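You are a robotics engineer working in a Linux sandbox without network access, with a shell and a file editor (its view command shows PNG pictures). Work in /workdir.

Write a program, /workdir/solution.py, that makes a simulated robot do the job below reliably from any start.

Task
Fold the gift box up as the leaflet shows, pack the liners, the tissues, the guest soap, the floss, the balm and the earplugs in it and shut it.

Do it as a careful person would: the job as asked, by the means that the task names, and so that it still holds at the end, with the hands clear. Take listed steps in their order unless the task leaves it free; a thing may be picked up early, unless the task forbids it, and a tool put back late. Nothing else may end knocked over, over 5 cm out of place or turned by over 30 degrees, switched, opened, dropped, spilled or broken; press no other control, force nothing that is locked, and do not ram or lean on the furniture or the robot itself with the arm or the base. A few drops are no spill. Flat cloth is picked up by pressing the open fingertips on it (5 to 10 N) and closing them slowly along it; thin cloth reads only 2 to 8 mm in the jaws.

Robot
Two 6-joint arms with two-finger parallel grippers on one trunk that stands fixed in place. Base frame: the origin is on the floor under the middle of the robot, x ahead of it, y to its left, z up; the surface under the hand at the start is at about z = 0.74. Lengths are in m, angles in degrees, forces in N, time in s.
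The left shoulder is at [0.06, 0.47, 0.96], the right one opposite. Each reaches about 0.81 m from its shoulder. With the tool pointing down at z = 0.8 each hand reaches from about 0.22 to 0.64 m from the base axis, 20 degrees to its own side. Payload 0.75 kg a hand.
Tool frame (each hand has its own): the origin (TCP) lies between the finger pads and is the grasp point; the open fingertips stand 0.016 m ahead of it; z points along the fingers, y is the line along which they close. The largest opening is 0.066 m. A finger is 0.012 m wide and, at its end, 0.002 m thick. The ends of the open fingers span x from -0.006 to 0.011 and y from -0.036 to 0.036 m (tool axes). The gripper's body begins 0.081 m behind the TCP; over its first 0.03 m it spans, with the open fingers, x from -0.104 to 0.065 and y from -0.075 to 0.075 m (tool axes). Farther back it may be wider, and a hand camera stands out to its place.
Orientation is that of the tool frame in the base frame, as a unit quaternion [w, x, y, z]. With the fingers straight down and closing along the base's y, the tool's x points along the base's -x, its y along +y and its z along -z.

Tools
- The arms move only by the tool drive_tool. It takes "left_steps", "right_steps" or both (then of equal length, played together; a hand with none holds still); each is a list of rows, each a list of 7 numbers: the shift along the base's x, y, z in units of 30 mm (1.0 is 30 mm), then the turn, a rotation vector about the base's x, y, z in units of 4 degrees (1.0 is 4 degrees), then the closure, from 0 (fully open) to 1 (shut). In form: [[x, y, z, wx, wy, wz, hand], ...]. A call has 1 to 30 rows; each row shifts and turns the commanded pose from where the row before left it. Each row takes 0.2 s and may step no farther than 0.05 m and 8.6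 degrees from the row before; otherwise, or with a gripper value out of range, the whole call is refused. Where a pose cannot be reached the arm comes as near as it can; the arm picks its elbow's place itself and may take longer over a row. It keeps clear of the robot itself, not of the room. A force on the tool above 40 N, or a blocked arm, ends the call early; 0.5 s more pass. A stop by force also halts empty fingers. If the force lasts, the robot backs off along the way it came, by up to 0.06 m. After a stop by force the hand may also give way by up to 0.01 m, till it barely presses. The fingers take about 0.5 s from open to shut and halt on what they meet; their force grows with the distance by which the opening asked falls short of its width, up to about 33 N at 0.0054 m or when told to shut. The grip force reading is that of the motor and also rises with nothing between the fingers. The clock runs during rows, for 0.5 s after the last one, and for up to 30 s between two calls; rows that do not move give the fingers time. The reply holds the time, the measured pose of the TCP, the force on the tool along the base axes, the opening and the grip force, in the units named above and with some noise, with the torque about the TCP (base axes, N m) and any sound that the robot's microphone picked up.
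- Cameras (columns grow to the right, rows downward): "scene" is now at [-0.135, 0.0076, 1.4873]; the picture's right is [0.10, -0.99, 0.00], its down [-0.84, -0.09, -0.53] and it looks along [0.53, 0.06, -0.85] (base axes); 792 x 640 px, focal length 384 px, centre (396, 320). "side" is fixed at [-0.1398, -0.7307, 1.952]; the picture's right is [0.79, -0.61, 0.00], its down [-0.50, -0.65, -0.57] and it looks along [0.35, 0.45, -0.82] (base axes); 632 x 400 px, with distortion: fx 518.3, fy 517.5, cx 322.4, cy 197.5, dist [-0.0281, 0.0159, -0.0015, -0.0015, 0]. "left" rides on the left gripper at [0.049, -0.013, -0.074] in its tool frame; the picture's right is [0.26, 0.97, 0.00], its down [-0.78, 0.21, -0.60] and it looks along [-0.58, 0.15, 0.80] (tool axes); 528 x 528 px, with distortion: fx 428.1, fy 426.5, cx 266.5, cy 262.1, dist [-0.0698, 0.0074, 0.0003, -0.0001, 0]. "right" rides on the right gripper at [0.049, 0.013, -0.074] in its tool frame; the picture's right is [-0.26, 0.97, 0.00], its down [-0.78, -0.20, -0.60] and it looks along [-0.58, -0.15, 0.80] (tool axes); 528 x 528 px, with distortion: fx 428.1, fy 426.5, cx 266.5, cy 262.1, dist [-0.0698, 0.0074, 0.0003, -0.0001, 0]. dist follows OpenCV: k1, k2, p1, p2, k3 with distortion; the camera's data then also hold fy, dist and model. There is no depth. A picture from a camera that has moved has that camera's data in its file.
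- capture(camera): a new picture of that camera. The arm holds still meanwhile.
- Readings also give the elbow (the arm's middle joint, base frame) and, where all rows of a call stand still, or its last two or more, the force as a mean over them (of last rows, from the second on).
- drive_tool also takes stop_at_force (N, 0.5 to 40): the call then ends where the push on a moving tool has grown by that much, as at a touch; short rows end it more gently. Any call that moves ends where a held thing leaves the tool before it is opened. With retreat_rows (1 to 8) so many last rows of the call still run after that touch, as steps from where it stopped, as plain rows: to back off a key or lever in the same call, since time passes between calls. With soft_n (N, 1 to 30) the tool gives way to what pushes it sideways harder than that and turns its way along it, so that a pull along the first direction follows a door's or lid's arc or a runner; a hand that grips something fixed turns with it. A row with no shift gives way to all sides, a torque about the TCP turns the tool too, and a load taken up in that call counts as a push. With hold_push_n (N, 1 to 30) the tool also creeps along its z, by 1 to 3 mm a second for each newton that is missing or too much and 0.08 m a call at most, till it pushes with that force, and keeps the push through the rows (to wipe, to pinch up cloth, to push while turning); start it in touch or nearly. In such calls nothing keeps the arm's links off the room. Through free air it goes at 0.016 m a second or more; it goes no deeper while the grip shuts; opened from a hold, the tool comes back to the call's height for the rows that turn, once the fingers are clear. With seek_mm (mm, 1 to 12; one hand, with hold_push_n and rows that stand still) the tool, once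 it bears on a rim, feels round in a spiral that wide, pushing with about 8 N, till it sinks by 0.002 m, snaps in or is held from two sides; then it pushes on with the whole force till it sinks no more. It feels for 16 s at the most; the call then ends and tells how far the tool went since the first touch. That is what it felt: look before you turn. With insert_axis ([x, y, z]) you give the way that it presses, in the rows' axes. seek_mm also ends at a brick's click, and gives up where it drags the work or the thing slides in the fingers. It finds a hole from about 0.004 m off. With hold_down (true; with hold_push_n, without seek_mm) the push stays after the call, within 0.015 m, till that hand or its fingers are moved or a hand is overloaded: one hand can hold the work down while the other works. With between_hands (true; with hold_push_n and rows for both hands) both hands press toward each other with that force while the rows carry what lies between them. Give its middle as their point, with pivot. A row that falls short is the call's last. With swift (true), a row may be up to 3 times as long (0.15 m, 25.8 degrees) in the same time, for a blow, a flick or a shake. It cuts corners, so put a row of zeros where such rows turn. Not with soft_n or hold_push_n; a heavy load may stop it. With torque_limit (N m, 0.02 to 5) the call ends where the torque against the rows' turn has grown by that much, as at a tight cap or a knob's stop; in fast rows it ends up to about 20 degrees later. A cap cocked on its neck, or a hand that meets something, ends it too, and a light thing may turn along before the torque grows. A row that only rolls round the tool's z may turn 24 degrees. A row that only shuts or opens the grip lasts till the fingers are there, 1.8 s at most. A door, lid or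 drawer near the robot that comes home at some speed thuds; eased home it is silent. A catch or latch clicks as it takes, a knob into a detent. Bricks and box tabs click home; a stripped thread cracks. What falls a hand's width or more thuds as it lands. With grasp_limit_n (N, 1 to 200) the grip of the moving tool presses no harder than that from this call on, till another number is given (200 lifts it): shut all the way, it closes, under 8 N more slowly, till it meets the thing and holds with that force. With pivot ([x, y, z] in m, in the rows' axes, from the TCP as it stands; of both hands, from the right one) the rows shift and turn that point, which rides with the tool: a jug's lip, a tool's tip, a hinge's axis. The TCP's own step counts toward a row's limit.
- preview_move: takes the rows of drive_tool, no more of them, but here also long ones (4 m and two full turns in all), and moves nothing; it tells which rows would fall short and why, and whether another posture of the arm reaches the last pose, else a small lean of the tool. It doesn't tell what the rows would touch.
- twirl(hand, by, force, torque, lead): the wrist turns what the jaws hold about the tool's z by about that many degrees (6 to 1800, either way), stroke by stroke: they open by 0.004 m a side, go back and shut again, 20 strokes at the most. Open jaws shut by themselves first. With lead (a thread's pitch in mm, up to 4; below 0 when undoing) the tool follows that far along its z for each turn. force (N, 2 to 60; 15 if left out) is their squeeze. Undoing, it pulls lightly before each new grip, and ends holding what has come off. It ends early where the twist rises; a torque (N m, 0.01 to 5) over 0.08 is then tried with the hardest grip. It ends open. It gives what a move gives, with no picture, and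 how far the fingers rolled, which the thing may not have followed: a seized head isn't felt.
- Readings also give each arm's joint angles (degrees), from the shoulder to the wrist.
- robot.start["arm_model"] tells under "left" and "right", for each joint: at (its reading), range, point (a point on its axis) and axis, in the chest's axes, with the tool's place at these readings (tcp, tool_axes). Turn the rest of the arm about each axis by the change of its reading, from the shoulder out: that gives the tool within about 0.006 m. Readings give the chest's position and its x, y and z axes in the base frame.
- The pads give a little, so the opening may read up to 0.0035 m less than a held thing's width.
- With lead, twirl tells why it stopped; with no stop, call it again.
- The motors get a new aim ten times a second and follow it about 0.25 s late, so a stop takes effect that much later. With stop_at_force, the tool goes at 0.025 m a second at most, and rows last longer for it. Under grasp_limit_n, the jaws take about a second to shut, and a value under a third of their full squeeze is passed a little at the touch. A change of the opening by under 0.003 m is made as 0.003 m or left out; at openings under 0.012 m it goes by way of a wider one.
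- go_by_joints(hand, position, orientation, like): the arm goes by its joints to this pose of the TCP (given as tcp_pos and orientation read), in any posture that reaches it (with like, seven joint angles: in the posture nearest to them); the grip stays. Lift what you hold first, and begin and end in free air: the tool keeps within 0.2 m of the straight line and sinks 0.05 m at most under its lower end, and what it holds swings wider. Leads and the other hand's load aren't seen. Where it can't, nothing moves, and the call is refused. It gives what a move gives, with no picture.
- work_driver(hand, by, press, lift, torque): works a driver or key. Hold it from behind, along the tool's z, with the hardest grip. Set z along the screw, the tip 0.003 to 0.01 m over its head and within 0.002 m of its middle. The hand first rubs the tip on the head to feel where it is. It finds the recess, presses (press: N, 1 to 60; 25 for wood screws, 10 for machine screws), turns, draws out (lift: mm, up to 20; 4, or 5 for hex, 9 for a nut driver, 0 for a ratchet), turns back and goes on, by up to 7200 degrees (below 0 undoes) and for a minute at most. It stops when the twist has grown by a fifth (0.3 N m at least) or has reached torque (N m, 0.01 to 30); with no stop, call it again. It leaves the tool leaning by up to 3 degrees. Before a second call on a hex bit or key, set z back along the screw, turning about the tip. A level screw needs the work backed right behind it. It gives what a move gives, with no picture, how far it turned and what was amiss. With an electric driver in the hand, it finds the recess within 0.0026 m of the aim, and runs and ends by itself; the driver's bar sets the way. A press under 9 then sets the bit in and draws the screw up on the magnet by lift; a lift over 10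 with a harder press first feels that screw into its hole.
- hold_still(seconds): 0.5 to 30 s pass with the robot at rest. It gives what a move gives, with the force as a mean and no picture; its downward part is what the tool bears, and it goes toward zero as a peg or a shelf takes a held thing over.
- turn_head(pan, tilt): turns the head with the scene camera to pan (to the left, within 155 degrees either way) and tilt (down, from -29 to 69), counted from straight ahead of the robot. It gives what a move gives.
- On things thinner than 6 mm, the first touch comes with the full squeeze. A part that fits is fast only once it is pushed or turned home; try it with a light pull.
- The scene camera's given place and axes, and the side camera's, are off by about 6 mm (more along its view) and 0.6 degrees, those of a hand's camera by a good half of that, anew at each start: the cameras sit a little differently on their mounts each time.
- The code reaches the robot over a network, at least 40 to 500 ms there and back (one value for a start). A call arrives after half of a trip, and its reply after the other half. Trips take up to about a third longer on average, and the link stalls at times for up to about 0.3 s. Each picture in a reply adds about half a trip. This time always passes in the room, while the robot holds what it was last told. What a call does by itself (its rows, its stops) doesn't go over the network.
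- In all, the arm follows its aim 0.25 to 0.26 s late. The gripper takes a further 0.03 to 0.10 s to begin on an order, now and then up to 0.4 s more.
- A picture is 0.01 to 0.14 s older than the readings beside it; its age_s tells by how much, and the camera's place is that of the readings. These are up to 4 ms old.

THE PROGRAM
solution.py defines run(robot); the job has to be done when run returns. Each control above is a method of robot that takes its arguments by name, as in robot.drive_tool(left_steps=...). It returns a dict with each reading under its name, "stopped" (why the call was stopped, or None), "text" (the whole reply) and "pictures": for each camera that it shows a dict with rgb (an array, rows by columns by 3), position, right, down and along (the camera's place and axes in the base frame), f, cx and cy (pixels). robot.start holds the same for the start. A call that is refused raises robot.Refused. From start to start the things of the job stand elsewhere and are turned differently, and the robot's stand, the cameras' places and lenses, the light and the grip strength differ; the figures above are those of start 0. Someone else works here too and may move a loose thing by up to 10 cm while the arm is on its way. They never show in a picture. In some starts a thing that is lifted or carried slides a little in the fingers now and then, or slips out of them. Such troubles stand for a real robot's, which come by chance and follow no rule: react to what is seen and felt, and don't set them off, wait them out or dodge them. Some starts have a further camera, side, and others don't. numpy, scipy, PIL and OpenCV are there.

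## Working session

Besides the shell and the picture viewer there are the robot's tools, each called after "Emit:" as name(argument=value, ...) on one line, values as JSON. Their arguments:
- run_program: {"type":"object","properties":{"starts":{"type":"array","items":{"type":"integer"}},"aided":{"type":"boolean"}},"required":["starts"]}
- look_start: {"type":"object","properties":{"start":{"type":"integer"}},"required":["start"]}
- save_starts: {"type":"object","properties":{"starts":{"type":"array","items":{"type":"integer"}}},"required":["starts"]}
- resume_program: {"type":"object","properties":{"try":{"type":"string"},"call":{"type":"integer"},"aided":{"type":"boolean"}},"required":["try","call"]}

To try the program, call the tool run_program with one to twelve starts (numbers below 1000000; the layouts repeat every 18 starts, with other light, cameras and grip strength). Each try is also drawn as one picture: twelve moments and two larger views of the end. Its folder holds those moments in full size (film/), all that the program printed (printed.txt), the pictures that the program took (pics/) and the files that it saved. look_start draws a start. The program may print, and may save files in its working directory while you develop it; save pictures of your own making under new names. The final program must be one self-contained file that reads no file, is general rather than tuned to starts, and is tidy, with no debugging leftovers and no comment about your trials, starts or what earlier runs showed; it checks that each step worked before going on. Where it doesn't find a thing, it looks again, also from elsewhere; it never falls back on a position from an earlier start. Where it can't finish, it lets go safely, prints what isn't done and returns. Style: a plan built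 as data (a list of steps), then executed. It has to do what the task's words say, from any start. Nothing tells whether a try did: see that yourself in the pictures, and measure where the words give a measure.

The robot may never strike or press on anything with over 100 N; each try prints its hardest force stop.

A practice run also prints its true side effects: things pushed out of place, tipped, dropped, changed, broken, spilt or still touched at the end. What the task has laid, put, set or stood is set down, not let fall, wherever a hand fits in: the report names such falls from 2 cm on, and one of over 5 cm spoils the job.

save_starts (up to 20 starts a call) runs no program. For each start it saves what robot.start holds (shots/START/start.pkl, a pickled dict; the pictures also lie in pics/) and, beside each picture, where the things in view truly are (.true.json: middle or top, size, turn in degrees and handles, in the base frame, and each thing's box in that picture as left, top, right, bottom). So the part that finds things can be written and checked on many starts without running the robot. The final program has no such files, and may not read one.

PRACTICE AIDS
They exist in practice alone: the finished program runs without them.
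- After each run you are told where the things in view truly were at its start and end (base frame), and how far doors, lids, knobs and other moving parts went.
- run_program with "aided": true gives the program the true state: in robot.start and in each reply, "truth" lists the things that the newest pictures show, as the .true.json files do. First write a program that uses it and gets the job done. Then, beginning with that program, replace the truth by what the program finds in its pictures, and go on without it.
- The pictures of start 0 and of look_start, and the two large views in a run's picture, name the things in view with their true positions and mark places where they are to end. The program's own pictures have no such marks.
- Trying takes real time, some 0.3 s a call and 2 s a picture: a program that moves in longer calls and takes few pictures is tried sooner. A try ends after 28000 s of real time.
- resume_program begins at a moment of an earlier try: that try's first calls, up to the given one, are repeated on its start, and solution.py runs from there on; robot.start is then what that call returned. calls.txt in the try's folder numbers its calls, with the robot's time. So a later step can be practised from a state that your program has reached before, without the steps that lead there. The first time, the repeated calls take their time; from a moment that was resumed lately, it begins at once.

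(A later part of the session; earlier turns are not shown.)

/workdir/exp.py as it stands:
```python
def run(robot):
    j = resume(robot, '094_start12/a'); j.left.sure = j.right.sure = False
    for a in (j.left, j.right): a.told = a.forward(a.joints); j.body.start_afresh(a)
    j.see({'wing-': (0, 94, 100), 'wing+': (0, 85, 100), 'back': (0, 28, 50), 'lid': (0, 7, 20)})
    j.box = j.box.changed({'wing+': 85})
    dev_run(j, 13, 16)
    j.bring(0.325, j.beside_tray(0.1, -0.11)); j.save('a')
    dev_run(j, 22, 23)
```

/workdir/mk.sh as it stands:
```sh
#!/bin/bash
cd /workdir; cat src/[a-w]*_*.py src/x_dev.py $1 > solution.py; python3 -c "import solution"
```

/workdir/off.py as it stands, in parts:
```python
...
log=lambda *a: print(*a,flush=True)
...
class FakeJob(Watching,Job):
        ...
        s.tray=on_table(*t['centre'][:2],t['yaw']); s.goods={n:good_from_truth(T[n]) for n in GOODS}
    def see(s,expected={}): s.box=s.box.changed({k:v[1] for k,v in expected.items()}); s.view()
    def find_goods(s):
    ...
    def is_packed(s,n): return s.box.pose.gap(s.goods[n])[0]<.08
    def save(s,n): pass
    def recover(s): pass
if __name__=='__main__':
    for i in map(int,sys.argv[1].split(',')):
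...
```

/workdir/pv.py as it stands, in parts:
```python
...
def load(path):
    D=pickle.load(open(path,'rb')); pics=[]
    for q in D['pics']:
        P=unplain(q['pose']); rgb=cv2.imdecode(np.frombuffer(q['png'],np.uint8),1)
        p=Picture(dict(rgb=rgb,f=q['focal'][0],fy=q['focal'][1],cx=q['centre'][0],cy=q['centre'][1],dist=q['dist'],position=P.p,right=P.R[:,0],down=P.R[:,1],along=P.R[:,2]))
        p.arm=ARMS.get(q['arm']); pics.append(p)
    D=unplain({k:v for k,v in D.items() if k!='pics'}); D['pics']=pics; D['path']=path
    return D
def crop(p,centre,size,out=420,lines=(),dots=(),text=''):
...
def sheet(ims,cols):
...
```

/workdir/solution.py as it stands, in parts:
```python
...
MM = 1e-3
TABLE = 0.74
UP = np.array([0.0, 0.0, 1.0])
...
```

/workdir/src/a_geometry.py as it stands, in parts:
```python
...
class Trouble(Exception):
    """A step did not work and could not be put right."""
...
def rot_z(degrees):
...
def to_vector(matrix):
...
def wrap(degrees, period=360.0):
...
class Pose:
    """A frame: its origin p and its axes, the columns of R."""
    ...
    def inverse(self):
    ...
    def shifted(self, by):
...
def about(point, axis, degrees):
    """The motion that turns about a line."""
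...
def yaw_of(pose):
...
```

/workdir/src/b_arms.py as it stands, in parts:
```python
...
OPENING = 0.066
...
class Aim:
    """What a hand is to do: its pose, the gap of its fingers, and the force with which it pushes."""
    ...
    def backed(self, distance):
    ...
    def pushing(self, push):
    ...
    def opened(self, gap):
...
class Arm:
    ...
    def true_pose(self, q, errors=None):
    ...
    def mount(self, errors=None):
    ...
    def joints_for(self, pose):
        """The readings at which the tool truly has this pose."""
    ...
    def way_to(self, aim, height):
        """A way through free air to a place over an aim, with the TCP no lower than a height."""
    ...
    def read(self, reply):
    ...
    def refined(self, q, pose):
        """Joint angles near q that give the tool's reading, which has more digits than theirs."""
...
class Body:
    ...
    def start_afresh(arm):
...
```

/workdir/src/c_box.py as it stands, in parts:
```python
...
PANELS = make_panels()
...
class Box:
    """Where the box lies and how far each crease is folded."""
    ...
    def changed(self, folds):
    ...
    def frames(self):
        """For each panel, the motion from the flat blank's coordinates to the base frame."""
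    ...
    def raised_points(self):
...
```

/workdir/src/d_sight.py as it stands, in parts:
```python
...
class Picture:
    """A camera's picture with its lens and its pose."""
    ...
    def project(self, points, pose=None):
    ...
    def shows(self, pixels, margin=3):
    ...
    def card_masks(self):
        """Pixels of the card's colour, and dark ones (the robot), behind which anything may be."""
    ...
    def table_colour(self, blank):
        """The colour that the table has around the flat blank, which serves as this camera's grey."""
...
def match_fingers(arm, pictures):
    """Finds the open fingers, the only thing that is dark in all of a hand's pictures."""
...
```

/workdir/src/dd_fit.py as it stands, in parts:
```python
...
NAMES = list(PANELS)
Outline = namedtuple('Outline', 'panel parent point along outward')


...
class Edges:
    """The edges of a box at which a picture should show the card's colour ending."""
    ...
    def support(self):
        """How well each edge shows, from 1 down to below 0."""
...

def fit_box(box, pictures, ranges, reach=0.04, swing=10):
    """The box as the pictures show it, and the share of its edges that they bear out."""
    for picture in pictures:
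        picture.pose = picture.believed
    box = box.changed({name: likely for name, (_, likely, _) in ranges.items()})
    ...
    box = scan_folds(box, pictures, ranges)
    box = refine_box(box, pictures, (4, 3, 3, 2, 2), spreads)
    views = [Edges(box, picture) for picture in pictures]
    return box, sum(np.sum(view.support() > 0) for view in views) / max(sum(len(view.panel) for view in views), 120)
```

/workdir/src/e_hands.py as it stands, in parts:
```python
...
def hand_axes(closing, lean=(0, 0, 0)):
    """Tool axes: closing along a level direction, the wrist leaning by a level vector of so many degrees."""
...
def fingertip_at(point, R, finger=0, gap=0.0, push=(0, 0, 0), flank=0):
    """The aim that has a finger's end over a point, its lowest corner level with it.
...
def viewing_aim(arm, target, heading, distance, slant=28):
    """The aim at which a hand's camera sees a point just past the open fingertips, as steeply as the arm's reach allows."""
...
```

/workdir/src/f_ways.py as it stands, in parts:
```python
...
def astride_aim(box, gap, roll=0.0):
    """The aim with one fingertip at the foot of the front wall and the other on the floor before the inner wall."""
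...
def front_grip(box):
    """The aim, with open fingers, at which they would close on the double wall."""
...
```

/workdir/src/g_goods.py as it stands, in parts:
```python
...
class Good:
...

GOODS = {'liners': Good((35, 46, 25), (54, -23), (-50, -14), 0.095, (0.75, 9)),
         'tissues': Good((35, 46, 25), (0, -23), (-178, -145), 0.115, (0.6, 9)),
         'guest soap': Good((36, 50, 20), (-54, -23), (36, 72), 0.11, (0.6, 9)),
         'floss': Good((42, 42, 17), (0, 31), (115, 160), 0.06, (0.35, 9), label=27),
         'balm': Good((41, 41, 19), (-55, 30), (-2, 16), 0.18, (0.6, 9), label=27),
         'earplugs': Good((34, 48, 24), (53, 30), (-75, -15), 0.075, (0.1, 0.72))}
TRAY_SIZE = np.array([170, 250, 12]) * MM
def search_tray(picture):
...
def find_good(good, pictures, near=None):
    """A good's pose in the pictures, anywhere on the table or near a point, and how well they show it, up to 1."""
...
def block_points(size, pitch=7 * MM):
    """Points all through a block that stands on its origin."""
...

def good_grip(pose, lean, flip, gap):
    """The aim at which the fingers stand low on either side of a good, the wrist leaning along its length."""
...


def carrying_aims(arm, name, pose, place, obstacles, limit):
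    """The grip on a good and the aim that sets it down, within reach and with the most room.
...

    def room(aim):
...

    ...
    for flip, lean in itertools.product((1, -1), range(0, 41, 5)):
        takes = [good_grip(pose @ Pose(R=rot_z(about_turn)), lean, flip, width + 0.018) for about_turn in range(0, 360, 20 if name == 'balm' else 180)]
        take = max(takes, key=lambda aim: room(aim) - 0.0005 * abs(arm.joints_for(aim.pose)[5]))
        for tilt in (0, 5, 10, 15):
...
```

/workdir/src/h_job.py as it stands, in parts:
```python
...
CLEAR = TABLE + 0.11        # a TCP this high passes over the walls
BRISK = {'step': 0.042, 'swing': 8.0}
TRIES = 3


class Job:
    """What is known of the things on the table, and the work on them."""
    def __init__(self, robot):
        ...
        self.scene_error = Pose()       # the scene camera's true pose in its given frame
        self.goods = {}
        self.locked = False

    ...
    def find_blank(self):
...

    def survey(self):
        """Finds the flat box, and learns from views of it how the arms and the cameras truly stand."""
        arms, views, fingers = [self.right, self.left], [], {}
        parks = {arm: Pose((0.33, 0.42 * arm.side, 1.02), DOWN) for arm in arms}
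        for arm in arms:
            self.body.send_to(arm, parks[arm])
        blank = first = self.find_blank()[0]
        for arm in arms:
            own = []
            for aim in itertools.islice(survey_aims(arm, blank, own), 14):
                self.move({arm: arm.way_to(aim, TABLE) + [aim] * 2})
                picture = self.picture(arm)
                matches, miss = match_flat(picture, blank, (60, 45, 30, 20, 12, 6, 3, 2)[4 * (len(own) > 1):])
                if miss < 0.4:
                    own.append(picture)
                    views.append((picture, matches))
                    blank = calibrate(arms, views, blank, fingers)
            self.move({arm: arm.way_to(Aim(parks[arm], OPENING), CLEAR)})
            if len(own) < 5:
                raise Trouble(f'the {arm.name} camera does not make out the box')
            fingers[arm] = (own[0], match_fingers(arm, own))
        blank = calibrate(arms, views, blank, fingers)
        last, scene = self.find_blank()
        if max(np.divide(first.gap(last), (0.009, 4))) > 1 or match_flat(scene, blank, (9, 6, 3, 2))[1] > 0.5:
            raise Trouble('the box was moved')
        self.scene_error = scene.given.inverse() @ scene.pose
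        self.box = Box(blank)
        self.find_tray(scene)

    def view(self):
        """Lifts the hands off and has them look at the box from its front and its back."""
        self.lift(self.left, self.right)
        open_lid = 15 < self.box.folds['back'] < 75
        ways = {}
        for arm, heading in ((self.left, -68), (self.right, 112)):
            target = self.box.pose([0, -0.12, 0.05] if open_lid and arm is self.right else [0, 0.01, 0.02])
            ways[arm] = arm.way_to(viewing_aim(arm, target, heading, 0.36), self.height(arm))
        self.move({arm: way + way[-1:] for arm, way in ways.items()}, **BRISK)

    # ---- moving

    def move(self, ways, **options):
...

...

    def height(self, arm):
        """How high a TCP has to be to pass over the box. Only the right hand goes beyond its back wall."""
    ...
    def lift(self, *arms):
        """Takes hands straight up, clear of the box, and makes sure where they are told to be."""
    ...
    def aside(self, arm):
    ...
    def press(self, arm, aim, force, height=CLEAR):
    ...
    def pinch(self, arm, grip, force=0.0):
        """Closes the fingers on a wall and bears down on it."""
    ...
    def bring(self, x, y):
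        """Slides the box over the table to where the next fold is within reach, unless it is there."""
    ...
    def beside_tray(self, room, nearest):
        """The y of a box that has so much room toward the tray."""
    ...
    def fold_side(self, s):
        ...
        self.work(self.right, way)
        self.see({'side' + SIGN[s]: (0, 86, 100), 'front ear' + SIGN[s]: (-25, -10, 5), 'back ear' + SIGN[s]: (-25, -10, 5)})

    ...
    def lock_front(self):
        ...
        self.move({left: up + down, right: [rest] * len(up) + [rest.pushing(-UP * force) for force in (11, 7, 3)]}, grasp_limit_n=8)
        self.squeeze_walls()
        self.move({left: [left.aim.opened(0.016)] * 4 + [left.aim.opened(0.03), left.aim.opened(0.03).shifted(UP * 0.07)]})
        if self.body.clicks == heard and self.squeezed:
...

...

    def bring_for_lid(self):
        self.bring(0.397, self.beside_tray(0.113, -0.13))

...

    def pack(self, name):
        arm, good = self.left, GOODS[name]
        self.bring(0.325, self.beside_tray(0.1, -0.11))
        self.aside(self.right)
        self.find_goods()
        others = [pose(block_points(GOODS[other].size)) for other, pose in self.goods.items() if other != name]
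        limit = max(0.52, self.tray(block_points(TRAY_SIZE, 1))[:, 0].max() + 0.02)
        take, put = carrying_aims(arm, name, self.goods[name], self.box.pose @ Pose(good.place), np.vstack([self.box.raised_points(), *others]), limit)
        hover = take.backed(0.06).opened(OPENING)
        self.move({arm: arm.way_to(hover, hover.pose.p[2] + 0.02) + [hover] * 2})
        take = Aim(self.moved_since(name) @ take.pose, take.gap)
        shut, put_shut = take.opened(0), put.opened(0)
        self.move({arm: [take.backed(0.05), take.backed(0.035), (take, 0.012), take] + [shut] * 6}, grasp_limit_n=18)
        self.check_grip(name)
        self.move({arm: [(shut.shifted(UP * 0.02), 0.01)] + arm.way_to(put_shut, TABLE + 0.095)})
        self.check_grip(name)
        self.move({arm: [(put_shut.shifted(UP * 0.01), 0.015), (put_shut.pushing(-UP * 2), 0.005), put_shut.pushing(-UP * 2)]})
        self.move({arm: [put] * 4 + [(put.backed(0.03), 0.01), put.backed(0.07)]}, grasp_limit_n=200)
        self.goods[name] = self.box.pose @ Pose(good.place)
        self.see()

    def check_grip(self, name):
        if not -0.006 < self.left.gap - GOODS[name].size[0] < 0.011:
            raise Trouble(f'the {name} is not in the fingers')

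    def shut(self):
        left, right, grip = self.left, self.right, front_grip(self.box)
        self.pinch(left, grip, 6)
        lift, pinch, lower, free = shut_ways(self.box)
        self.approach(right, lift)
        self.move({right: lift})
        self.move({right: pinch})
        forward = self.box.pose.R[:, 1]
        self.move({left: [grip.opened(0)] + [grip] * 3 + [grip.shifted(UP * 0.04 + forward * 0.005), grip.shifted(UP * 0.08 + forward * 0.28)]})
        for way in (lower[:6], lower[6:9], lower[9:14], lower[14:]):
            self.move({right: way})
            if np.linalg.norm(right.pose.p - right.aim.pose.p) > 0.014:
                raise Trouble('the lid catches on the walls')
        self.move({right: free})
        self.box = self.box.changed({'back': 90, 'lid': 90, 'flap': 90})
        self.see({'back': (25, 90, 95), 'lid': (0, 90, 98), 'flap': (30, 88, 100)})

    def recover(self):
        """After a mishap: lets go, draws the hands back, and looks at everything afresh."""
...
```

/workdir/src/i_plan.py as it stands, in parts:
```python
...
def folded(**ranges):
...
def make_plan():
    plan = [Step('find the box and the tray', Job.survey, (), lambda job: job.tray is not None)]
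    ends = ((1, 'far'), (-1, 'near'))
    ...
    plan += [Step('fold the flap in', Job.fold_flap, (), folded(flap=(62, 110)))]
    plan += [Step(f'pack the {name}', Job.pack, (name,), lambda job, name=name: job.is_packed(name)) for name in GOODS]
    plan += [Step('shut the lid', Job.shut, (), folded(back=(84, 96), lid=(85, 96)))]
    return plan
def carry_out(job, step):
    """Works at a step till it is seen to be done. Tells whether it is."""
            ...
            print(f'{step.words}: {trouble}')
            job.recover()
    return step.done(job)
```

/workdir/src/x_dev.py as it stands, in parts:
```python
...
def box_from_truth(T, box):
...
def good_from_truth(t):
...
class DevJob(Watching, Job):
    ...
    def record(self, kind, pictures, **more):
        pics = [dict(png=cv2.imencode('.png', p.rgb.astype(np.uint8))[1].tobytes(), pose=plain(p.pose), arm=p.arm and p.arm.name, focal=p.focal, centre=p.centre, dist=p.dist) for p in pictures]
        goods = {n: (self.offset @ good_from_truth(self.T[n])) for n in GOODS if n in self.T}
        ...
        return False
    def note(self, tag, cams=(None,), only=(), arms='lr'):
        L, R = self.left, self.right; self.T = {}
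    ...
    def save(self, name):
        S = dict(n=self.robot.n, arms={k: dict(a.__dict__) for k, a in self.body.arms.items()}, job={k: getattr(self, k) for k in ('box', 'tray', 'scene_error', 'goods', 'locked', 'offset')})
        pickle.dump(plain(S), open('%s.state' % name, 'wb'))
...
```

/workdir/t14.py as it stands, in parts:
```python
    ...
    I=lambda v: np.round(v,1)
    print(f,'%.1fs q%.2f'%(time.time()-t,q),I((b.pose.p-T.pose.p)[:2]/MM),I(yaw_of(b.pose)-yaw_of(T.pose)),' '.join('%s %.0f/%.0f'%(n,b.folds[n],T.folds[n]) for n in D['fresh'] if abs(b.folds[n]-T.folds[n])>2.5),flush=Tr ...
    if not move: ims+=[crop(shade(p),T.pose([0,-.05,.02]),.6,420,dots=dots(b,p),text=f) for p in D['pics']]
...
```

```bash
cd /workdir; python3 - <<'E'
s=open('src/g_goods.py').read()
s=s.replace("(-50, -14), 0.095","(-50, -13), 0.095").replace("(-178, -145), 0.115","(-178, -145), 0.095")
s=s.replace('''def good_grip(''','''def lies_inside(box, pose):
    x, y, _ = box.pose.inverse()(pose.p)
    return abs(x) < 0.083 and -0.06 < y < 0.053


def free_place(box, name, others):
    """A good's own place in the box or, where another has got into it, the nearest one with room for the fingers."""
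    good = GOODS[name]
    taken = cKDTree(box.pose.inverse()(np.vstack([box.pose([1, 1, 0]), *others]))[:, :2])
    footprint = block_points((good.size + [0.018, 0, 0]) * [1, 1, 0])[:, :2]
    spots = [good.place] + [np.array([x, y, 3]) * MM for x in range(-60, 61, 5) for y in range(-35, 36, 5)]
    return box.pose @ Pose(max(spots, key=lambda spot: 50 * min(taken.query(footprint + spot[:2])[0].min(), 0.004) - np.linalg.norm(spot - good.place)))


def good_grip(''')
s=s.replace("""        takes = [good_grip(pose @ Pose(R=rot_z(about_turn)), lean, flip, width + 0.018) for about_turn in range(0, 360, 20 if name == 'balm' else 180)]
""","""        takes = [good_grip(pose @ Pose(R=rot_z(yaw)), lean, flip, min(width + spare, OPENING))
                 for yaw in range(0, 360, {'balm': 20, 'floss': 90}.get(name, 180)) for spare in (0.02, 0.012)]
""")
s=s.replace("room(aim) - 0.0005 * abs(arm.joints_for(aim.pose)[5]))","room(aim) + 20 * aim.gap - 0.0005 * abs(arm.joints_for(aim.pose)[5]))")
open('src/g_goods.py','w').write(s)

s=open('src/dd_fit.py').read()
s=s.replace('''"""The box as the pictures show it, and the share of its edges that they bear out."""''','''"""The box as the pictures show it, the share of its edges that they bear out, and the support in all."""''')
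s=s.replace("""    views = [Edges(box, picture) for picture in pictures]
    return box, sum(np.sum(view.support() > 0) for view in views) / max(sum(len(view.panel) for view in views), 120)""",
"""    support = np.concatenate([Edges(box, picture).support() for picture in pictures])
    return Fit(box, np.sum(support > 0) / max(len(support), 40 * len(pictures)), support.sum())""")
s=s.replace("Outline = namedtuple('Outline', 'panel parent point along outward')","Outline = namedtuple('Outline', 'panel parent point along outward')\nFit = namedtuple('Fit', 'box share support')")
s+='''

def make_out(box, pictures, expected, fast):
    """Fits the box as it is expected to be or, failing that, as it was, or anywhere and anyhow. Some creases are fast."""
    folds = {name: angle for name, angle in box.folds.items() if name not in ('floor', *fast)}
    ranges = {name: (angle - 12, angle, angle + 12) for name, angle in folds.items() if abs(angle) > 3} | expected
    unchanged = ranges | {name: (min(low, box.folds[name]), box.folds[name], high) for name, (low, _, high) in expected.items()}
    anyhow = {name: (-20 if 'ear' in name or name == 'flap' else 0, angle, 125) for name, angle in folds.items()}
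    fits = []
    for guess, enough in (((ranges,), 0.88), ((unchanged,), 0.84), ((ranges, 0.17, 35), 0.8), ((anyhow, 0.17, 35), 0)):
        fits.append(fit_box(box, pictures, *guess))
        best = max(fits, key=lambda fit: fit.support)
        if best.share > enough:
            break
    return best
'''
open('src/dd_fit.py','w').write(s)

s=open('src/h_job.py').read()
a=s.index("        self.goods = {}\n"); b=s.index("    def survey(self)")
s=s[:a]+'''        self.greys = {}                 # each camera's colour cast
        self.goods = {}                 # where they were just seen
        self.packed = set()
        self.taken_at = None            # the grip on the good that is being carried
        self.locked = False

    # ---- looking

    def picture(self, arm=None):
        """A picture of a hand's camera, or else of the scene camera, with the camera's true pose."""
        name = arm.name if arm else 'scene'
        picture = Picture(self.robot.capture(camera=name)['pictures'][name], self.greys.get(name, (1, 1, 1)))
        if arm:
            picture.arm, picture.joints = arm, arm.refined(arm.joints, picture.given @ arm.drawn_mount.inverse())
        picture.pose = picture.believed = arm.true_pose(picture.joints) @ arm.mount() if arm else picture.given @ self.scene_error
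        return picture

    def look_round(self, search, least, thing):
        """Turns the head till a search finds its thing. Gives the thing's pose and the picture."""
        for pan, tilt in ((-5, 55), (-25, 55), (15, 50)):
            self.body.take(self.robot.turn_head(pan=pan, tilt=tilt))
            picture = self.picture()
            pose, match = search(picture)
            if match > least:
                return pose, picture
        raise Trouble(f'the {thing} is not to be seen')

'''+s[b:]
s=s.replace("blank = first = self.find_blank()[0]","blank = first = self.look_round(search_blank, 0.6, 'flat box')[0]")
s=s.replace("last, scene = self.find_blank()","last, scene = self.look_round(search_blank, 0.6, 'flat box')")
s=s.replace("""            fingers[arm] = (own[0], match_fingers(arm, own))
""","""            fingers[arm] = (own[0], match_fingers(arm, own))
            self.greys[arm.name] = np.median([picture.table_colour(blank) for picture in own], 0)
""")
a=s.index("        self.scene_error = scene.given"); b=s.index("    # ---- moving")
s=s[:a]+'''        self.scene_error, self.greys['scene'] = scene.given.inverse() @ scene.pose, scene.table_colour(blank)
        self.tray = self.look_round(search_tray, 0.45, 'tray')[0]
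        self.box = Box(blank)

    def see(self, expected=None):
        """Lifts the hands off and looks at the box from its front and its back, if need be again from farther off.
        expected has, for each crease that was worked on, its least, likeliest and greatest angle."""
        self.lift(self.left, self.right)
        self.goods, open_lid = {}, 15 < self.box.folds['back'] < 75
        for swing, distance in ((0, 0.36), (15, 0.45)):
            ways = {}
            for arm, heading in ((self.left, -68 - swing), (self.right, 112 - swing)):
                target = self.box.pose([0, -0.12, 0.05] if open_lid and arm is self.right else [0, 0.01, 0.02])
                ways[arm] = arm.way_to(viewing_aim(arm, target, heading, distance), self.height(arm))
            self.move({arm: way + way[-1:] for arm, way in ways.items()}, **BRISK)
            pictures = [self.picture(), self.picture(self.left), self.picture(self.right)]
            fit = self.make_out(pictures, expected or {})
            if fit.share > 0.7:
                self.box = fit.box.changed({name: max(angle, -10) for name, angle in fit.box.folds.items() if 'ear' in name})
                return self.follow_tray(pictures[0])
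        raise Trouble('the box is not to be made out')

    def make_out(self, pictures, expected):
        return make_out(self.box, pictures, expected, LOCKED if self.locked else ())

    def follow_tray(self, picture):
        tray, match = search_tray(picture)
        if match > 0.55 and (tray.gap(self.tray)[0] > 0.012 or abs(wrap(yaw_of(tray) - yaw_of(self.tray), 180)) > 7):
            self.tray = tray

    def find_goods(self, wanted):
        """Finds the goods, wherever they have got to, looking from further places till the wanted one shows."""
        arm = self.left
        for target, heading in ((self.tray.p, -25), (self.box.pose.p, -60), ((self.tray.p + self.box.pose.p) / 2, -40)):
            aim = viewing_aim(arm, target, heading, 0.36, 15)
            self.move({arm: arm.way_to(aim, CLEAR) + [aim]}, **BRISK)
            pictures = [self.picture(), self.picture(arm)]
            found = {name: find_good(good, pictures) for name, good in GOODS.items()}
            fit = fit_box(self.box, pictures[:1], {})
            if fit.share < 0.65:
                self.see()
            elif fit.box.pose.gap(self.box.pose)[0] > 2 * MM or fit.box.pose.gap(self.box.pose)[1] > 1:
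                self.box = Box(fit.box.pose, self.box.folds)
            self.follow_tray(pictures[0])
            self.goods = {name: pose for name, (pose, match) in found.items() if match > 0.42}
            self.packed = self.packed - set(self.goods) | {name for name, pose in self.goods.items() if lies_inside(self.box, pose)}
            if wanted in self.goods:
                return
        raise Trouble(f'the {wanted} is not to be seen')

    def moved_since(self, name):
        """From close by: the slight motion that takes a good from where it was seen to where it lies."""
        seen = self.goods[name]
        pose, match = find_good(GOODS[name], [self.picture(self.left)], seen.p)
        twist = 0 if name == 'balm' else wrap(yaw_of(pose) - yaw_of(seen), 90 if name == 'floss' else 180)
        if match > 0.55 and seen.gap(pose)[0] < 0.012 and abs(twist) < 15:
            return about(seen.p, UP, twist).shifted(pose.p - seen.p)
        return None

'''+s[b:]
s=s.replace("TRIES = 3\n","TRIES = 3\nLOCKED = {'front': 89.5, 'rim': 81, 'inner': 98, 'front ear+': 89.6, 'front ear-': 89.6}\n",1)

a=s.index("        self.squeeze_walls()\n"); b=s.index("    def bring_for_lid")
s=s[:a]+'''        squeezed = self.squeeze_walls()
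        self.move({left: [left.aim.opened(0.016)] * 4 + [left.aim.opened(0.03), left.aim.opened(0.03).shifted(UP * 0.07)]})
        if squeezed and self.body.clicks < heard + 2:
            self.press(left, fingertip_at(pose([0, 0.0695, 0.054]), hand_axes(pose.R[:, 0], -pose.R[:, 0] * 20)), 10, TABLE + 0.08)
        self.see({'front': (10, 90, 95), 'rim': (40, 82, 110), 'inner': (0, 97, 115), 'side+': (70, 90, 95), 'side-': (70, 90, 95)})
        self.locked = self.body.clicks > heard and self.box.folds['front'] > 83
        if self.locked:
            self.box = self.box.changed(LOCKED)

    def squeeze_walls(self):
        """Works the inner wall's tabs over the floor to their slots. The pads cling to the card, so it goes by stages.
        Tells whether the two walls have come together."""
        arm = self.left
        for stage in range(8):
            gap = arm.gap
            if stage:
                self.move({arm: [arm.aim.opened(gap + 0.003)] * 2 + [astride_aim(self.box, gap + 0.003)] * 2})
            rolls = np.linspace(0, 8 if gap > 0.02 else 4, 5)
            self.move({arm: [astride_aim(self.box, max(gap - 0.003 * k, 0.009), roll).opened(0) for k, roll in enumerate(rolls)]}, grasp_limit_n=200)
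            if arm.gap < 0.012 and gap - arm.gap < 0.002:
                break
        return arm.gap < 0.012

'''+s[b:]

a=s.index("    def pack(self, name)"); b=s.index("    def shut(self)")
s=s[:a]+'''    def pack(self, name):
        arm = self.left
        self.bring(0.325, self.beside_tray(0.1, -0.11))
        if name not in self.goods:
            self.aside(self.right)
            self.find_goods(name)
        if name in self.packed:
            return
        take, put = self.go_over(name)
        shut = take.opened(0)
        self.move({arm: [take.backed(0.05), take.backed(0.035), (take, 0.012), take] + [shut] * 6}, grasp_limit_n=18)
        self.taken_at = take
        self.check_grip(name)
        self.move({arm: [(shut.shifted(UP * 0.02), 0.01)] + arm.way_to(put.opened(0), TABLE + 0.095)})
        self.check_grip(name)
        self.set_down(put)
        self.find_goods(name)

    def go_over(self, name):
        """Brings the left hand over a good, following it if it is moved. Gives the aims that take it and set it down."""
        arm = self.left
        for _ in range(TRIES):
            others = [pose(block_points(GOODS[other].size)) for other, pose in self.goods.items() if other != name]
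            limit = max(0.52, self.tray(block_points(TRAY_SIZE, 1))[:, 0].max() + 0.02)
            take, put = carrying_aims(arm, name, self.goods[name], free_place(self.box, name, others), np.vstack([self.box.raised_points(), *others]), limit)
            hover = take.backed(0.06).opened(OPENING)
            self.move({arm: arm.way_to(hover, hover.pose.p[2] + 0.02) + [hover] * 2})
            motion = self.moved_since(name)
            if motion:
                return Aim(motion @ take.pose, take.gap), put
            self.find_goods(name)
        raise Trouble(f'the {name} does not show from close by')

    def check_grip(self, name):
        if self.left.gap < 0.012:
            raise Trouble(f'the {name} is not in the fingers')

    def set_down(self, aim):
        arm = self.left
        shut, loose = aim.opened(0), aim.opened(min(arm.gap + 0.008, OPENING))
        self.move({arm: [(shut.shifted(UP * 0.01), 0.015), (shut.pushing(-UP * 2), 0.005), shut.pushing(-UP * 2)]})
        self.taken_at = None
        self.move({arm: [loose] * 4 + [(loose.backed(0.03), 0.01), loose.backed(0.07)]}, grasp_limit_n=200)

'''+s[b:]
s=s.replace("""        left, right, grip = self.left, self.right, front_grip(self.box)
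        self.pinch(left, grip, 6)
""","""        if self.goods:
            self.see()
        left, right, grip = self.left, self.right, front_grip(self.box)
        self.pinch(left, grip, 6)
""")
s=s.replace("""        self.box = self.box.changed({'back': 90, 'lid': 90, 'flap': 90})
        self.see({'back': (25, 90, 95), 'lid': (0, 90, 98), 'flap': (30, 88, 100)})
""","""        self.see({'back': (10, 89, 95), 'lid': (0, 90, 98), 'flap': (30, 88, 100), 'wing+': (0, 90, 100), 'wing-': (0, 90, 100)})
""")
a=s.index("    def recover(self)")
s=s[:a]+'''    def let_go(self):
        """Sets a carried good down where it was taken, opens the hands and draws them back."""
        for arm in self.body.arms.values():
            self.body.start_afresh(arm)
        if self.taken_at and self.left.gap > 0.012:
            take, self.taken_at = self.taken_at, None
            self.move({self.left: self.left.way_to(take.opened(0), TABLE + 0.095)})
            self.set_down(take)
        self.taken_at = None
        for arm in self.body.arms.values():
            if self.box and arm.aim.pose.p[2] < self.height(arm):
                loose = arm.aim.opened(min(arm.gap + 0.02, OPENING))
                self.move({arm: [loose] * 3 + [(loose.backed(0.05), 0.01)]}, grasp_limit_n=200)

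    def recover(self):
        """After a mishap: lets go and looks at everything afresh. Tells whether the work can go on."""
        for _ in range(TRIES):
            with contextlib.suppress(Trouble, self.robot.Refused):
                self.let_go()
                if self.box:
                    self.see({name: (-20, angle, 125) for name, angle in self.box.folds.items()
                              if name != 'floor' and not (self.locked and name in LOCKED)})
                return True
        return False
'''
open('src/h_job.py','w').write(s)

s=open('src/i_plan.py').read()
s=s.replace("lambda job: job.tray is not None","lambda job: job.box is not None")
s=s.replace("lambda job, name=name: job.is_packed(name)","lambda job, name=name: name in job.packed")
s=s.replace("folded(back=(84, 96), lid=(85, 96))","folded(**{'back': (84, 96), 'lid': (85, 98), 'wing+': (70, 110), 'wing-': (70, 110)})")
s=s.replace("""            job.recover()
    return step.done(job)""","""            if not job.recover():
                return False
    return step.done(job)


def run(robot):
    job, plan = Job(robot), make_plan()
    for number, step in enumerate(plan):
        if not carry_out(job, step):
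            print('Not done: ' + '; '.join(left.words for left in plan[number:]))
            return
    print('The box is folded, packed and shut.')""")
open('src/i_plan.py','w').write(s)

s=open('src/x_dev.py').read()
a=s.index("    def survey(self):"); b=s.index("    def note(self")
s=s[:a]+'''    def survey(self):
        Job.survey(self)
        if self.T:
            true, _ = box_from_truth(self.T, self.box); self.offset = self.box.pose @ true.pose.inverse()
            log('surveyed', self.box.pose.p[:2] / MM, round(yaw_of(self.box.pose), 1), 'off', (self.box.pose.p - true.pose.p)[:2] / MM, round(yaw_of(self.offset), 1), 'tray', self.tray.p[:2] / MM, round(yaw_of(self.tray)), '\\n  ', self.left.errors, '\\n  ', self.right.errors, 'scene', to_vector(self.scene_error.R), self.scene_error.p / MM)
        self.record('survey', self.shots[-1:], true=self.box)
    def truth_now(self):
        true, folds = box_from_truth(self.T, self.box); true.pose = self.offset @ true.pose
        return true, folds
    def see(self, expected=None):
        self.T = {}; self.shots = []; Job.see(self, expected)
    def make_out(self, pictures, expected):
        prior = self.box; t = time.process_time(); fit = Job.make_out(self, pictures, expected); t = time.process_time() - t
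        b = fit.box; true, fresh = box_from_truth(self.T, b); true.pose = self.offset @ true.pose if 'gift box' in self.T else b.pose
        for p in pictures: p.pose = p.believed
        self.record('box', pictures, prior=prior, expected=expected, true=true, fresh=list(fresh), fit=b, locked=self.locked)
        short = lambda n: n.replace('front ear', 'fe').replace('back ear', 'be')
        miss = (b.pose.p - true.pose.p)[:2] / MM
        log('  see #%d t%.0f q%.2f%s' % (self.robot.n, self.body.reply['clock'], fit.share, ' %.0fs' % t * (t > 2.5)), '%.0f,%.0f,%.0f' % (*b.pose.p[:2] / MM, yaw_of(b.pose)), ('OFF%s' % miss) * int(np.abs(miss).max() > 2.5),
            *['%s %.0f%s' % (short(n), v, '(%.0f!)' % fresh[n] if n in fresh and abs(fresh[n] - v) > 3.5 else '') for n, v in b.folds.items()
              if (n in expected and len(expected) < 8) or abs(v - prior.folds[n]) > 4 or abs(fresh.get(n, v) - v) > 5])
        return fit
    def find_goods(self, wanted):
        self.shots = []
        try: Job.find_goods(self, wanted)
        finally:
            self.record('goods', self.shots[-2:], true=self.box, found=self.goods)
            bad = ['%s%s' % (n, np.round((p.p - (self.offset @ good_from_truth(self.T[n])).p)[:2] / MM)) for n, p in self.goods.items() if n in self.T and p.gap(self.offset @ good_from_truth(self.T[n]))[0] > .005]
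            log('  goods #%d t%.0f in %d' % (self.robot.n, self.body.reply['clock'], len(self.packed)), *['MISSING ' + n for n in GOODS if n not in self.goods], *bad,
                *([np.round(self.box.pose.inverse()(self.goods[wanted].p)[:2] / MM)] if wanted in self.packed and wanted in self.goods else []))
    def moved_since(self, name):
        motion = Job.moved_since(self, name); self.record('hover', self.shots[-1:], name=name, true=self.box)
        if not motion: log('  NOT AT HOVER', name)
        return motion
'''+s[b:]
s=s.replace("('box', 'tray', 'scene_error', 'goods', 'locked', 'offset')","('box', 'tray', 'scene_error', 'goods', 'locked', 'offset', 'greys', 'packed')")
s=s.replace("focal=p.focal,","focal=p.focal, grey=p.grey,")
open('src/x_dev.py','w').write(s)
s=open('pv.py').read()
s=s.replace("along=P.R[:,2]))","along=P.R[:,2]),q.get('grey',(1,1,1)))")
open('pv.py','w').write(s)
E
cat > t13.py <<'E'
exec(open('pv.py').read())
def dots(box,p):
    e=Edges(box,p); s=e.support(); return [(e.pixels[s>0],(0,255,0)),(e.pixels[s<=0],(255,0,0))]
def shade(p):
    q=Picture.__new__(Picture); q.__dict__=dict(p.__dict__); q.rgb=p.rgb+p.blind[...,None]*np.array([0,0,60],np.float32); q.rgb=q.rgb.clip(0,255); return q
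if __name__=='__main__':
    F=[f for a in sys.argv[1:] for f in sorted(glob.glob('runs/'+a+'.pkl'))]; ims=[]
    for f in F:
        D=load(f)
        if D['kind']!='box': continue
        T=D['true']; t=time.time(); P=D['prior']; lk=D.get('locked',P.folds['inner']>90 and P.folds['front']>85)
        b,q,sup=make_out(P,D['pics'],D['expected'],LOCKED if lk else ())
        I=lambda v: np.round(v,1)
        print(f[5:-4].replace('_start','s').replace('/see',''),'%.1fs q%.2f'%(time.time()-t,q),I((b.pose.p-T.pose.p)[:2]/MM),I(yaw_of(b.pose)-yaw_of(T.pose)),' '.join('%s %.0f/%.0f'%(n.replace('front ear','fe').replace('back ear','be'),b.folds[n],T.folds[n]) for n in D['fresh'] if abs(b.folds[n]-T.folds[n])>2.5),flush=True)
        if len(F)<=3: ims+=[crop(shade(p),b.pose([0,-.05,.02]),.46,500,dots=dots(b,p),text=f[5:]) for p in D['pics']]
    if ims: sheet(ims,3)
E
python3 t13.py '087_start12/see_4[45]*' '088_start12/see*' '090_start12/see*' '093_start12/see*' '095_start12/see*' '082_start12/see_2*'; cat off.py
```

```text
087s12_444 0.5s q0.92 [-0.6 -0.1] -0.1 
087s12_457 6.4s q0.88 [-0.7  0.7] -0.5 lid 82/32 flap 82/60 back 97/21 wing- 93/81 be- 92/90
088s12_263 0.8s q0.89 [0.1 0.3] 0.0 rim 93/80 inner 95/99 fe- 97/90
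088s12_275 0.4s q0.95 [-0.5  0.1] -0.1 
090s12_312 0.6s q0.94 [-0.5  0.3] 0.1 
090s12_328 0.6s q0.96 [-0.3  0.9] -0.1 
090s12_343 0.6s q0.94 [0.  0.4] -0.1 
090s12_357 0.6s q0.96 [-0.3  0.8] -0.4 
090s12_369 0.8s q0.95 [-0.8  0.2] 0.1 
093s12_369 1.0s q0.94 [-0.1 -0.2] -0.1 
093s12_382 0.6s q0.94 [-0.2  1.1] -0.2 
093s12_394 0.6s q0.93 [-0.2  0.1] 0.0 
095s12_380 0.6s q0.93 [-0.2  0.2] 0.1 wing+ 88/86
095s12_392 0.5s q0.95 [-0.1 -0.2] 0.1 wing+ 88/85
095s12_404 0.6s q0.94 [0.2 0.8] -0.1 
095s12_416 0.7s q0.93 [-0.1  0.9] 0.1 wing+ 92/88
095s12_428 0.6s q0.94 [-0.   0.2] -0.2 
095s12_444 1.3s q0.91 [-0.3 -0.2] -0.2 flap 92/88
082s12_203 0.5s q0.96 [-0.1  0.1] 0.0 
082s12_217 0.5s q0.97 [-0.6 -0.2] -0.0 
082s12_226 0.5s q0.98 [-0.5  0.2] -0.0 
082s12_235 0.5s q0.98 [-0.2  0.5] -0.1 
082s12_244 0.5s q0.98 [-0.7  0.5] -0.2 
082s12_258 1.0s q0.89 [-1.   0.5] -0.1 inner 18/39 rim 78/64 fe+ 94/91
082s12_272 1.0s q0.90 [-0.6  0.5] 0.1 inner 28/46 rim 78/64 fe+ 91/88 fe- 92/89
082s12_290 2.0s q0.92 [-0.7 -0.3] 0.0 rim 64/72 inner 109/101 fe+ 84/90 fe- 86/90
# offline harness: runs the plan on a robot that does just what it is told
import glob,json
exec(''.join(open(f).read() for f in sorted(glob.glob('/workdir/src/[a-x]*_*.py'))))
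log=lambda *a: print(*a,flush=True)
def truth(i):
    T={}
    for f in glob.glob(f'/workdir/shots/{i}/pics/*.true.json'):
        for t in json.load(open(f))['things']: T[t['name']]=t
    return T
class FakeBody(Body):
    def __init__(s):
        s.arms={n:Arm(n) for n in('left','right')}; s.left,s.right=s.arms.values(); s.clicks=0; s.rows=0; s.calls=0
        for a in s.arms.values(): s.send_to(a,Pose((.33,.42*a.side,1.02),DOWN))
    def send_to(s,a,pose): a.joints=a.inverse(pose); a.told=pose; a.sure=True; s.start_afresh(a)
    def play(s,stages,options):
        rows={a:[] for a in stages[0]}; n=0
        for st in stages:
            q0={a:a.joints for a in st}; n+=s.add_rows(rows,st)
            for a in st:
                a.joints=a.joints_for(a.aim.pose); a.gap=max(a.aim.gap,.036)
                if np.abs(a.joints-q0[a]).max()>35: log('   JUMP',a.name,q0[a],a.joints)
        s.rows+=n; s.calls+=(n+29)//30; s.clicks+=1
        return []
class FakeRobot: Refused=KeyError; n=0
class FakeJob(Watching,Job):
    def __init__(s,i):
        s.body=FakeBody(); s.left,s.right=s.body.left,s.body.right; s.robot=FakeRobot(); s.locked=False; s.T=T=truth(i)
        s.box=Box(on_table(*T['gift box']['centre'][:2],T['gift box']['yaw']+180)); t=T.get('goods tray') or dict(centre=[.464,.219],yaw=-113)
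        s.tray=on_table(*t['centre'][:2],t['yaw']); s.goods={n:good_from_truth(T[n]) for n in GOODS}
    def see(s,expected={}): s.box=s.box.changed({k:v[1] for k,v in expected.items()}); s.view()
    def find_goods(s):
        arm=s.left; aim=viewing_aim(arm,s.tray.p,-25,0.36,15); s.move({arm:arm.way_to(aim,CLEAR)+[aim]})
    def moved_since(s,n): return Pose()
    def is_packed(s,n): return s.box.pose.gap(s.goods[n])[0]<.08
    def save(s,n): pass
    def recover(s): pass
if __name__=='__main__':
    for i in map(int,sys.argv[1].split(',')):
        j=FakeJob(i); log('######## layout',i)
        for k,step in list(enumerate(make_plan()))[1:]:
            r=j.body.rows; t=time.time(); j.check=k>=int(sys.argv[2]) if len(sys.argv)>2 else True
            ok=carry_out(j,step)
            if j.check: log('==',k,step.words,'ok' if ok else 'FAILED',j.body.rows-r,'rows %.1fs'%(time.time()-t))
        log('rows',j.body.rows,'calls',j.body.calls,'time',j.body.rows*.2+j.body.calls*.9)
```

```bash
cd /workdir; python3 - <<'E'
s=open('src/dd_fit.py').read()
s=s.replace('''def fit_box(''','''def covered(box, picture):
    """The share of the card's colour on the table, this side of the leaflet, that the box accounts for."""
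    masks = np.zeros((2, picture.height, picture.width), np.uint8)
    around = [[x, box.pose.p[1] + y, TABLE] for x, y in ((0.2, -0.35), (0.54, -0.35), (0.54, 0.1), (0.2, 0.1))]
    cv2.fillPoly(masks[0], [picture.project(around).astype(np.int32)], 1)
    for name, frame in box.frames().items():
        cv2.fillPoly(masks[1], [picture.project(frame(PANELS[name][3])).astype(np.int32)], 1)
    card = picture.card_masks()[0] & (masks[0] > 0)
    return cv2.dilate(masks[1], np.ones((7, 7), np.uint8))[card].sum() / (card.sum() + 1)


def fit_box(''')
s=s.replace("""    return Fit(box, np.sum(support > 0) / max(len(support), 40 * len(pictures)), support.sum())""","""    whole = covered(box, pictures[0])
    return Fit(box, whole * np.sum(support > 0) / max(len(support), 40 * len(pictures)), whole * support.sum())""")
s=s.replace('''"""The box as the pictures show it, the share of its edges that they bear out, and the support in all."""''','''"""The box as the pictures show it, of which the scene camera's is the first, with how well they bear it out."""''')
open('src/dd_fit.py','w').write(s)
s=open('off.py').read()
a=s.index("    def see(s"); b=s.index("    def save(s")
s=s[:a]+'''    greys={}; packed=set(); taken_at=None
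    def picture(s,arm=None): return None
    def follow_tray(s,p): pass
    def make_out(s,p,e): return Fit(s.box.changed({k:v[1] for k,v in e.items()}),1,1)
    def set_down(s,aim): Job.set_down(s,aim); s.real[s.wanted]=s.box.pose@Pose(GOODS[s.wanted].place)
    def find_goods(s,wanted):
        arm=s.left; aim=viewing_aim(arm,s.tray.p,-25,0.36,15); s.move({arm:arm.way_to(aim,CLEAR)+[aim]})
        s.goods=dict(s.real); s.packed={n for n,p in s.goods.items() if lies_inside(s.box,p)}
    def moved_since(s,n): s.wanted=n; return Pose()
'''+s[b:]
s=s.replace("s.goods={n:good_from_truth(T[n]) for n in GOODS}","s.goods={}; s.real={n:good_from_truth(T[n]) for n in GOODS}").replace("def recover(s): pass","def recover(s): return True")
open('off.py','w').write(s)
E
python3 t13.py '087_start12/see_4[45]*' '095_start12/see_4*' '082_start0/see_[01]*' | cut -c1-100; python3 off.py 2,12 16
```

```text
087s12_444 0.5s q0.92 [-0.6 -0.1] -0.1 
087s12_457 6.5s q0.35 [-0.7  0.7] -0.5 lid 82/32 flap 82/60 back 97/21 wing- 93/81 be- 92/90
095s12_404 0.6s q0.94 [0.2 0.8] -0.1 
095s12_416 0.7s q0.93 [-0.1  0.9] 0.1 wing+ 92/88
095s12_428 0.6s q0.94 [-0.   0.2] -0.2 
095s12_444 1.3s q0.91 [-0.3 -0.2] -0.2 flap 92/88
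082s0_045 0.3s q0.89 [-0.1  0.4] -0.0 
082s0_054 0.3s q0.90 [0.  0.1] 0.1 
082s0_067 0.3s q0.91 [-0.1  0.3] 0.0 
082s0_076 0.3s q0.88 [0.  0.3] -0.0 
082s0_088 0.4s q0.93 [-0.3  0.2] 0.1 fe+ -17/-10
082s0_099 3.1s q0.93 [-0.2  0.5] 0.1 fe+ -14/-10
082s0_108 0.4s q0.93 [-0.4  0.4] -0.1 
082s0_120 0.4s q0.89 [-0.3  0.3] 0.2 
082s0_129 0.4s q0.88 [-0.4  0.8] 0.0 
082s0_141 0.5s q0.93 [0.2 0.5] 0.1 
082s0_150 0.4s q0.93 [-0.   0.3] 0.0 
082s0_163 0.5s q0.94 [-0.1  0.3] 0.1 
082s0_172 0.4s q0.93 [0.1 0.4] -0.0 
082s0_185 0.5s q0.94 [-0.1  0.4] 0.0 
082s0_199 0.5s q0.95 [0.1 0.9] -0.1 
######## layout 2
== 16 pack the liners ok 233 rows 0.6s
== 17 pack the tissues ok 64 rows 0.4s
== 18 pack the guest soap ok 67 rows 0.4s
== 19 pack the floss ok 131 rows 0.6s
== 20 pack the balm ok 64 rows 1.1s
== 21 pack the earplugs ok 58 rows 0.4s
== 22 shut the lid ok 181 rows 0.3s
rows 3660 calls 241 time 948.9
######## layout 12
== 16 pack the liners ok 224 rows 0.6s
== 17 pack the tissues ok 69 rows 0.4s
== 18 pack the guest soap ok 68 rows 0.4s
== 19 pack the floss ok 90 rows 0.5s
== 20 pack the balm ok 70 rows 1.1s
== 21 pack the earplugs ok 68 rows 0.4s
== 22 shut the lid ok 181 rows 0.3s
rows 3626 calls 239 time 940.3000000000001
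```

```bash
cd /workdir; echo 'def run(robot): dev_run(DevJob(robot))' > exp.py; ./mk.sh exp.py
```

```text
(no output)
```

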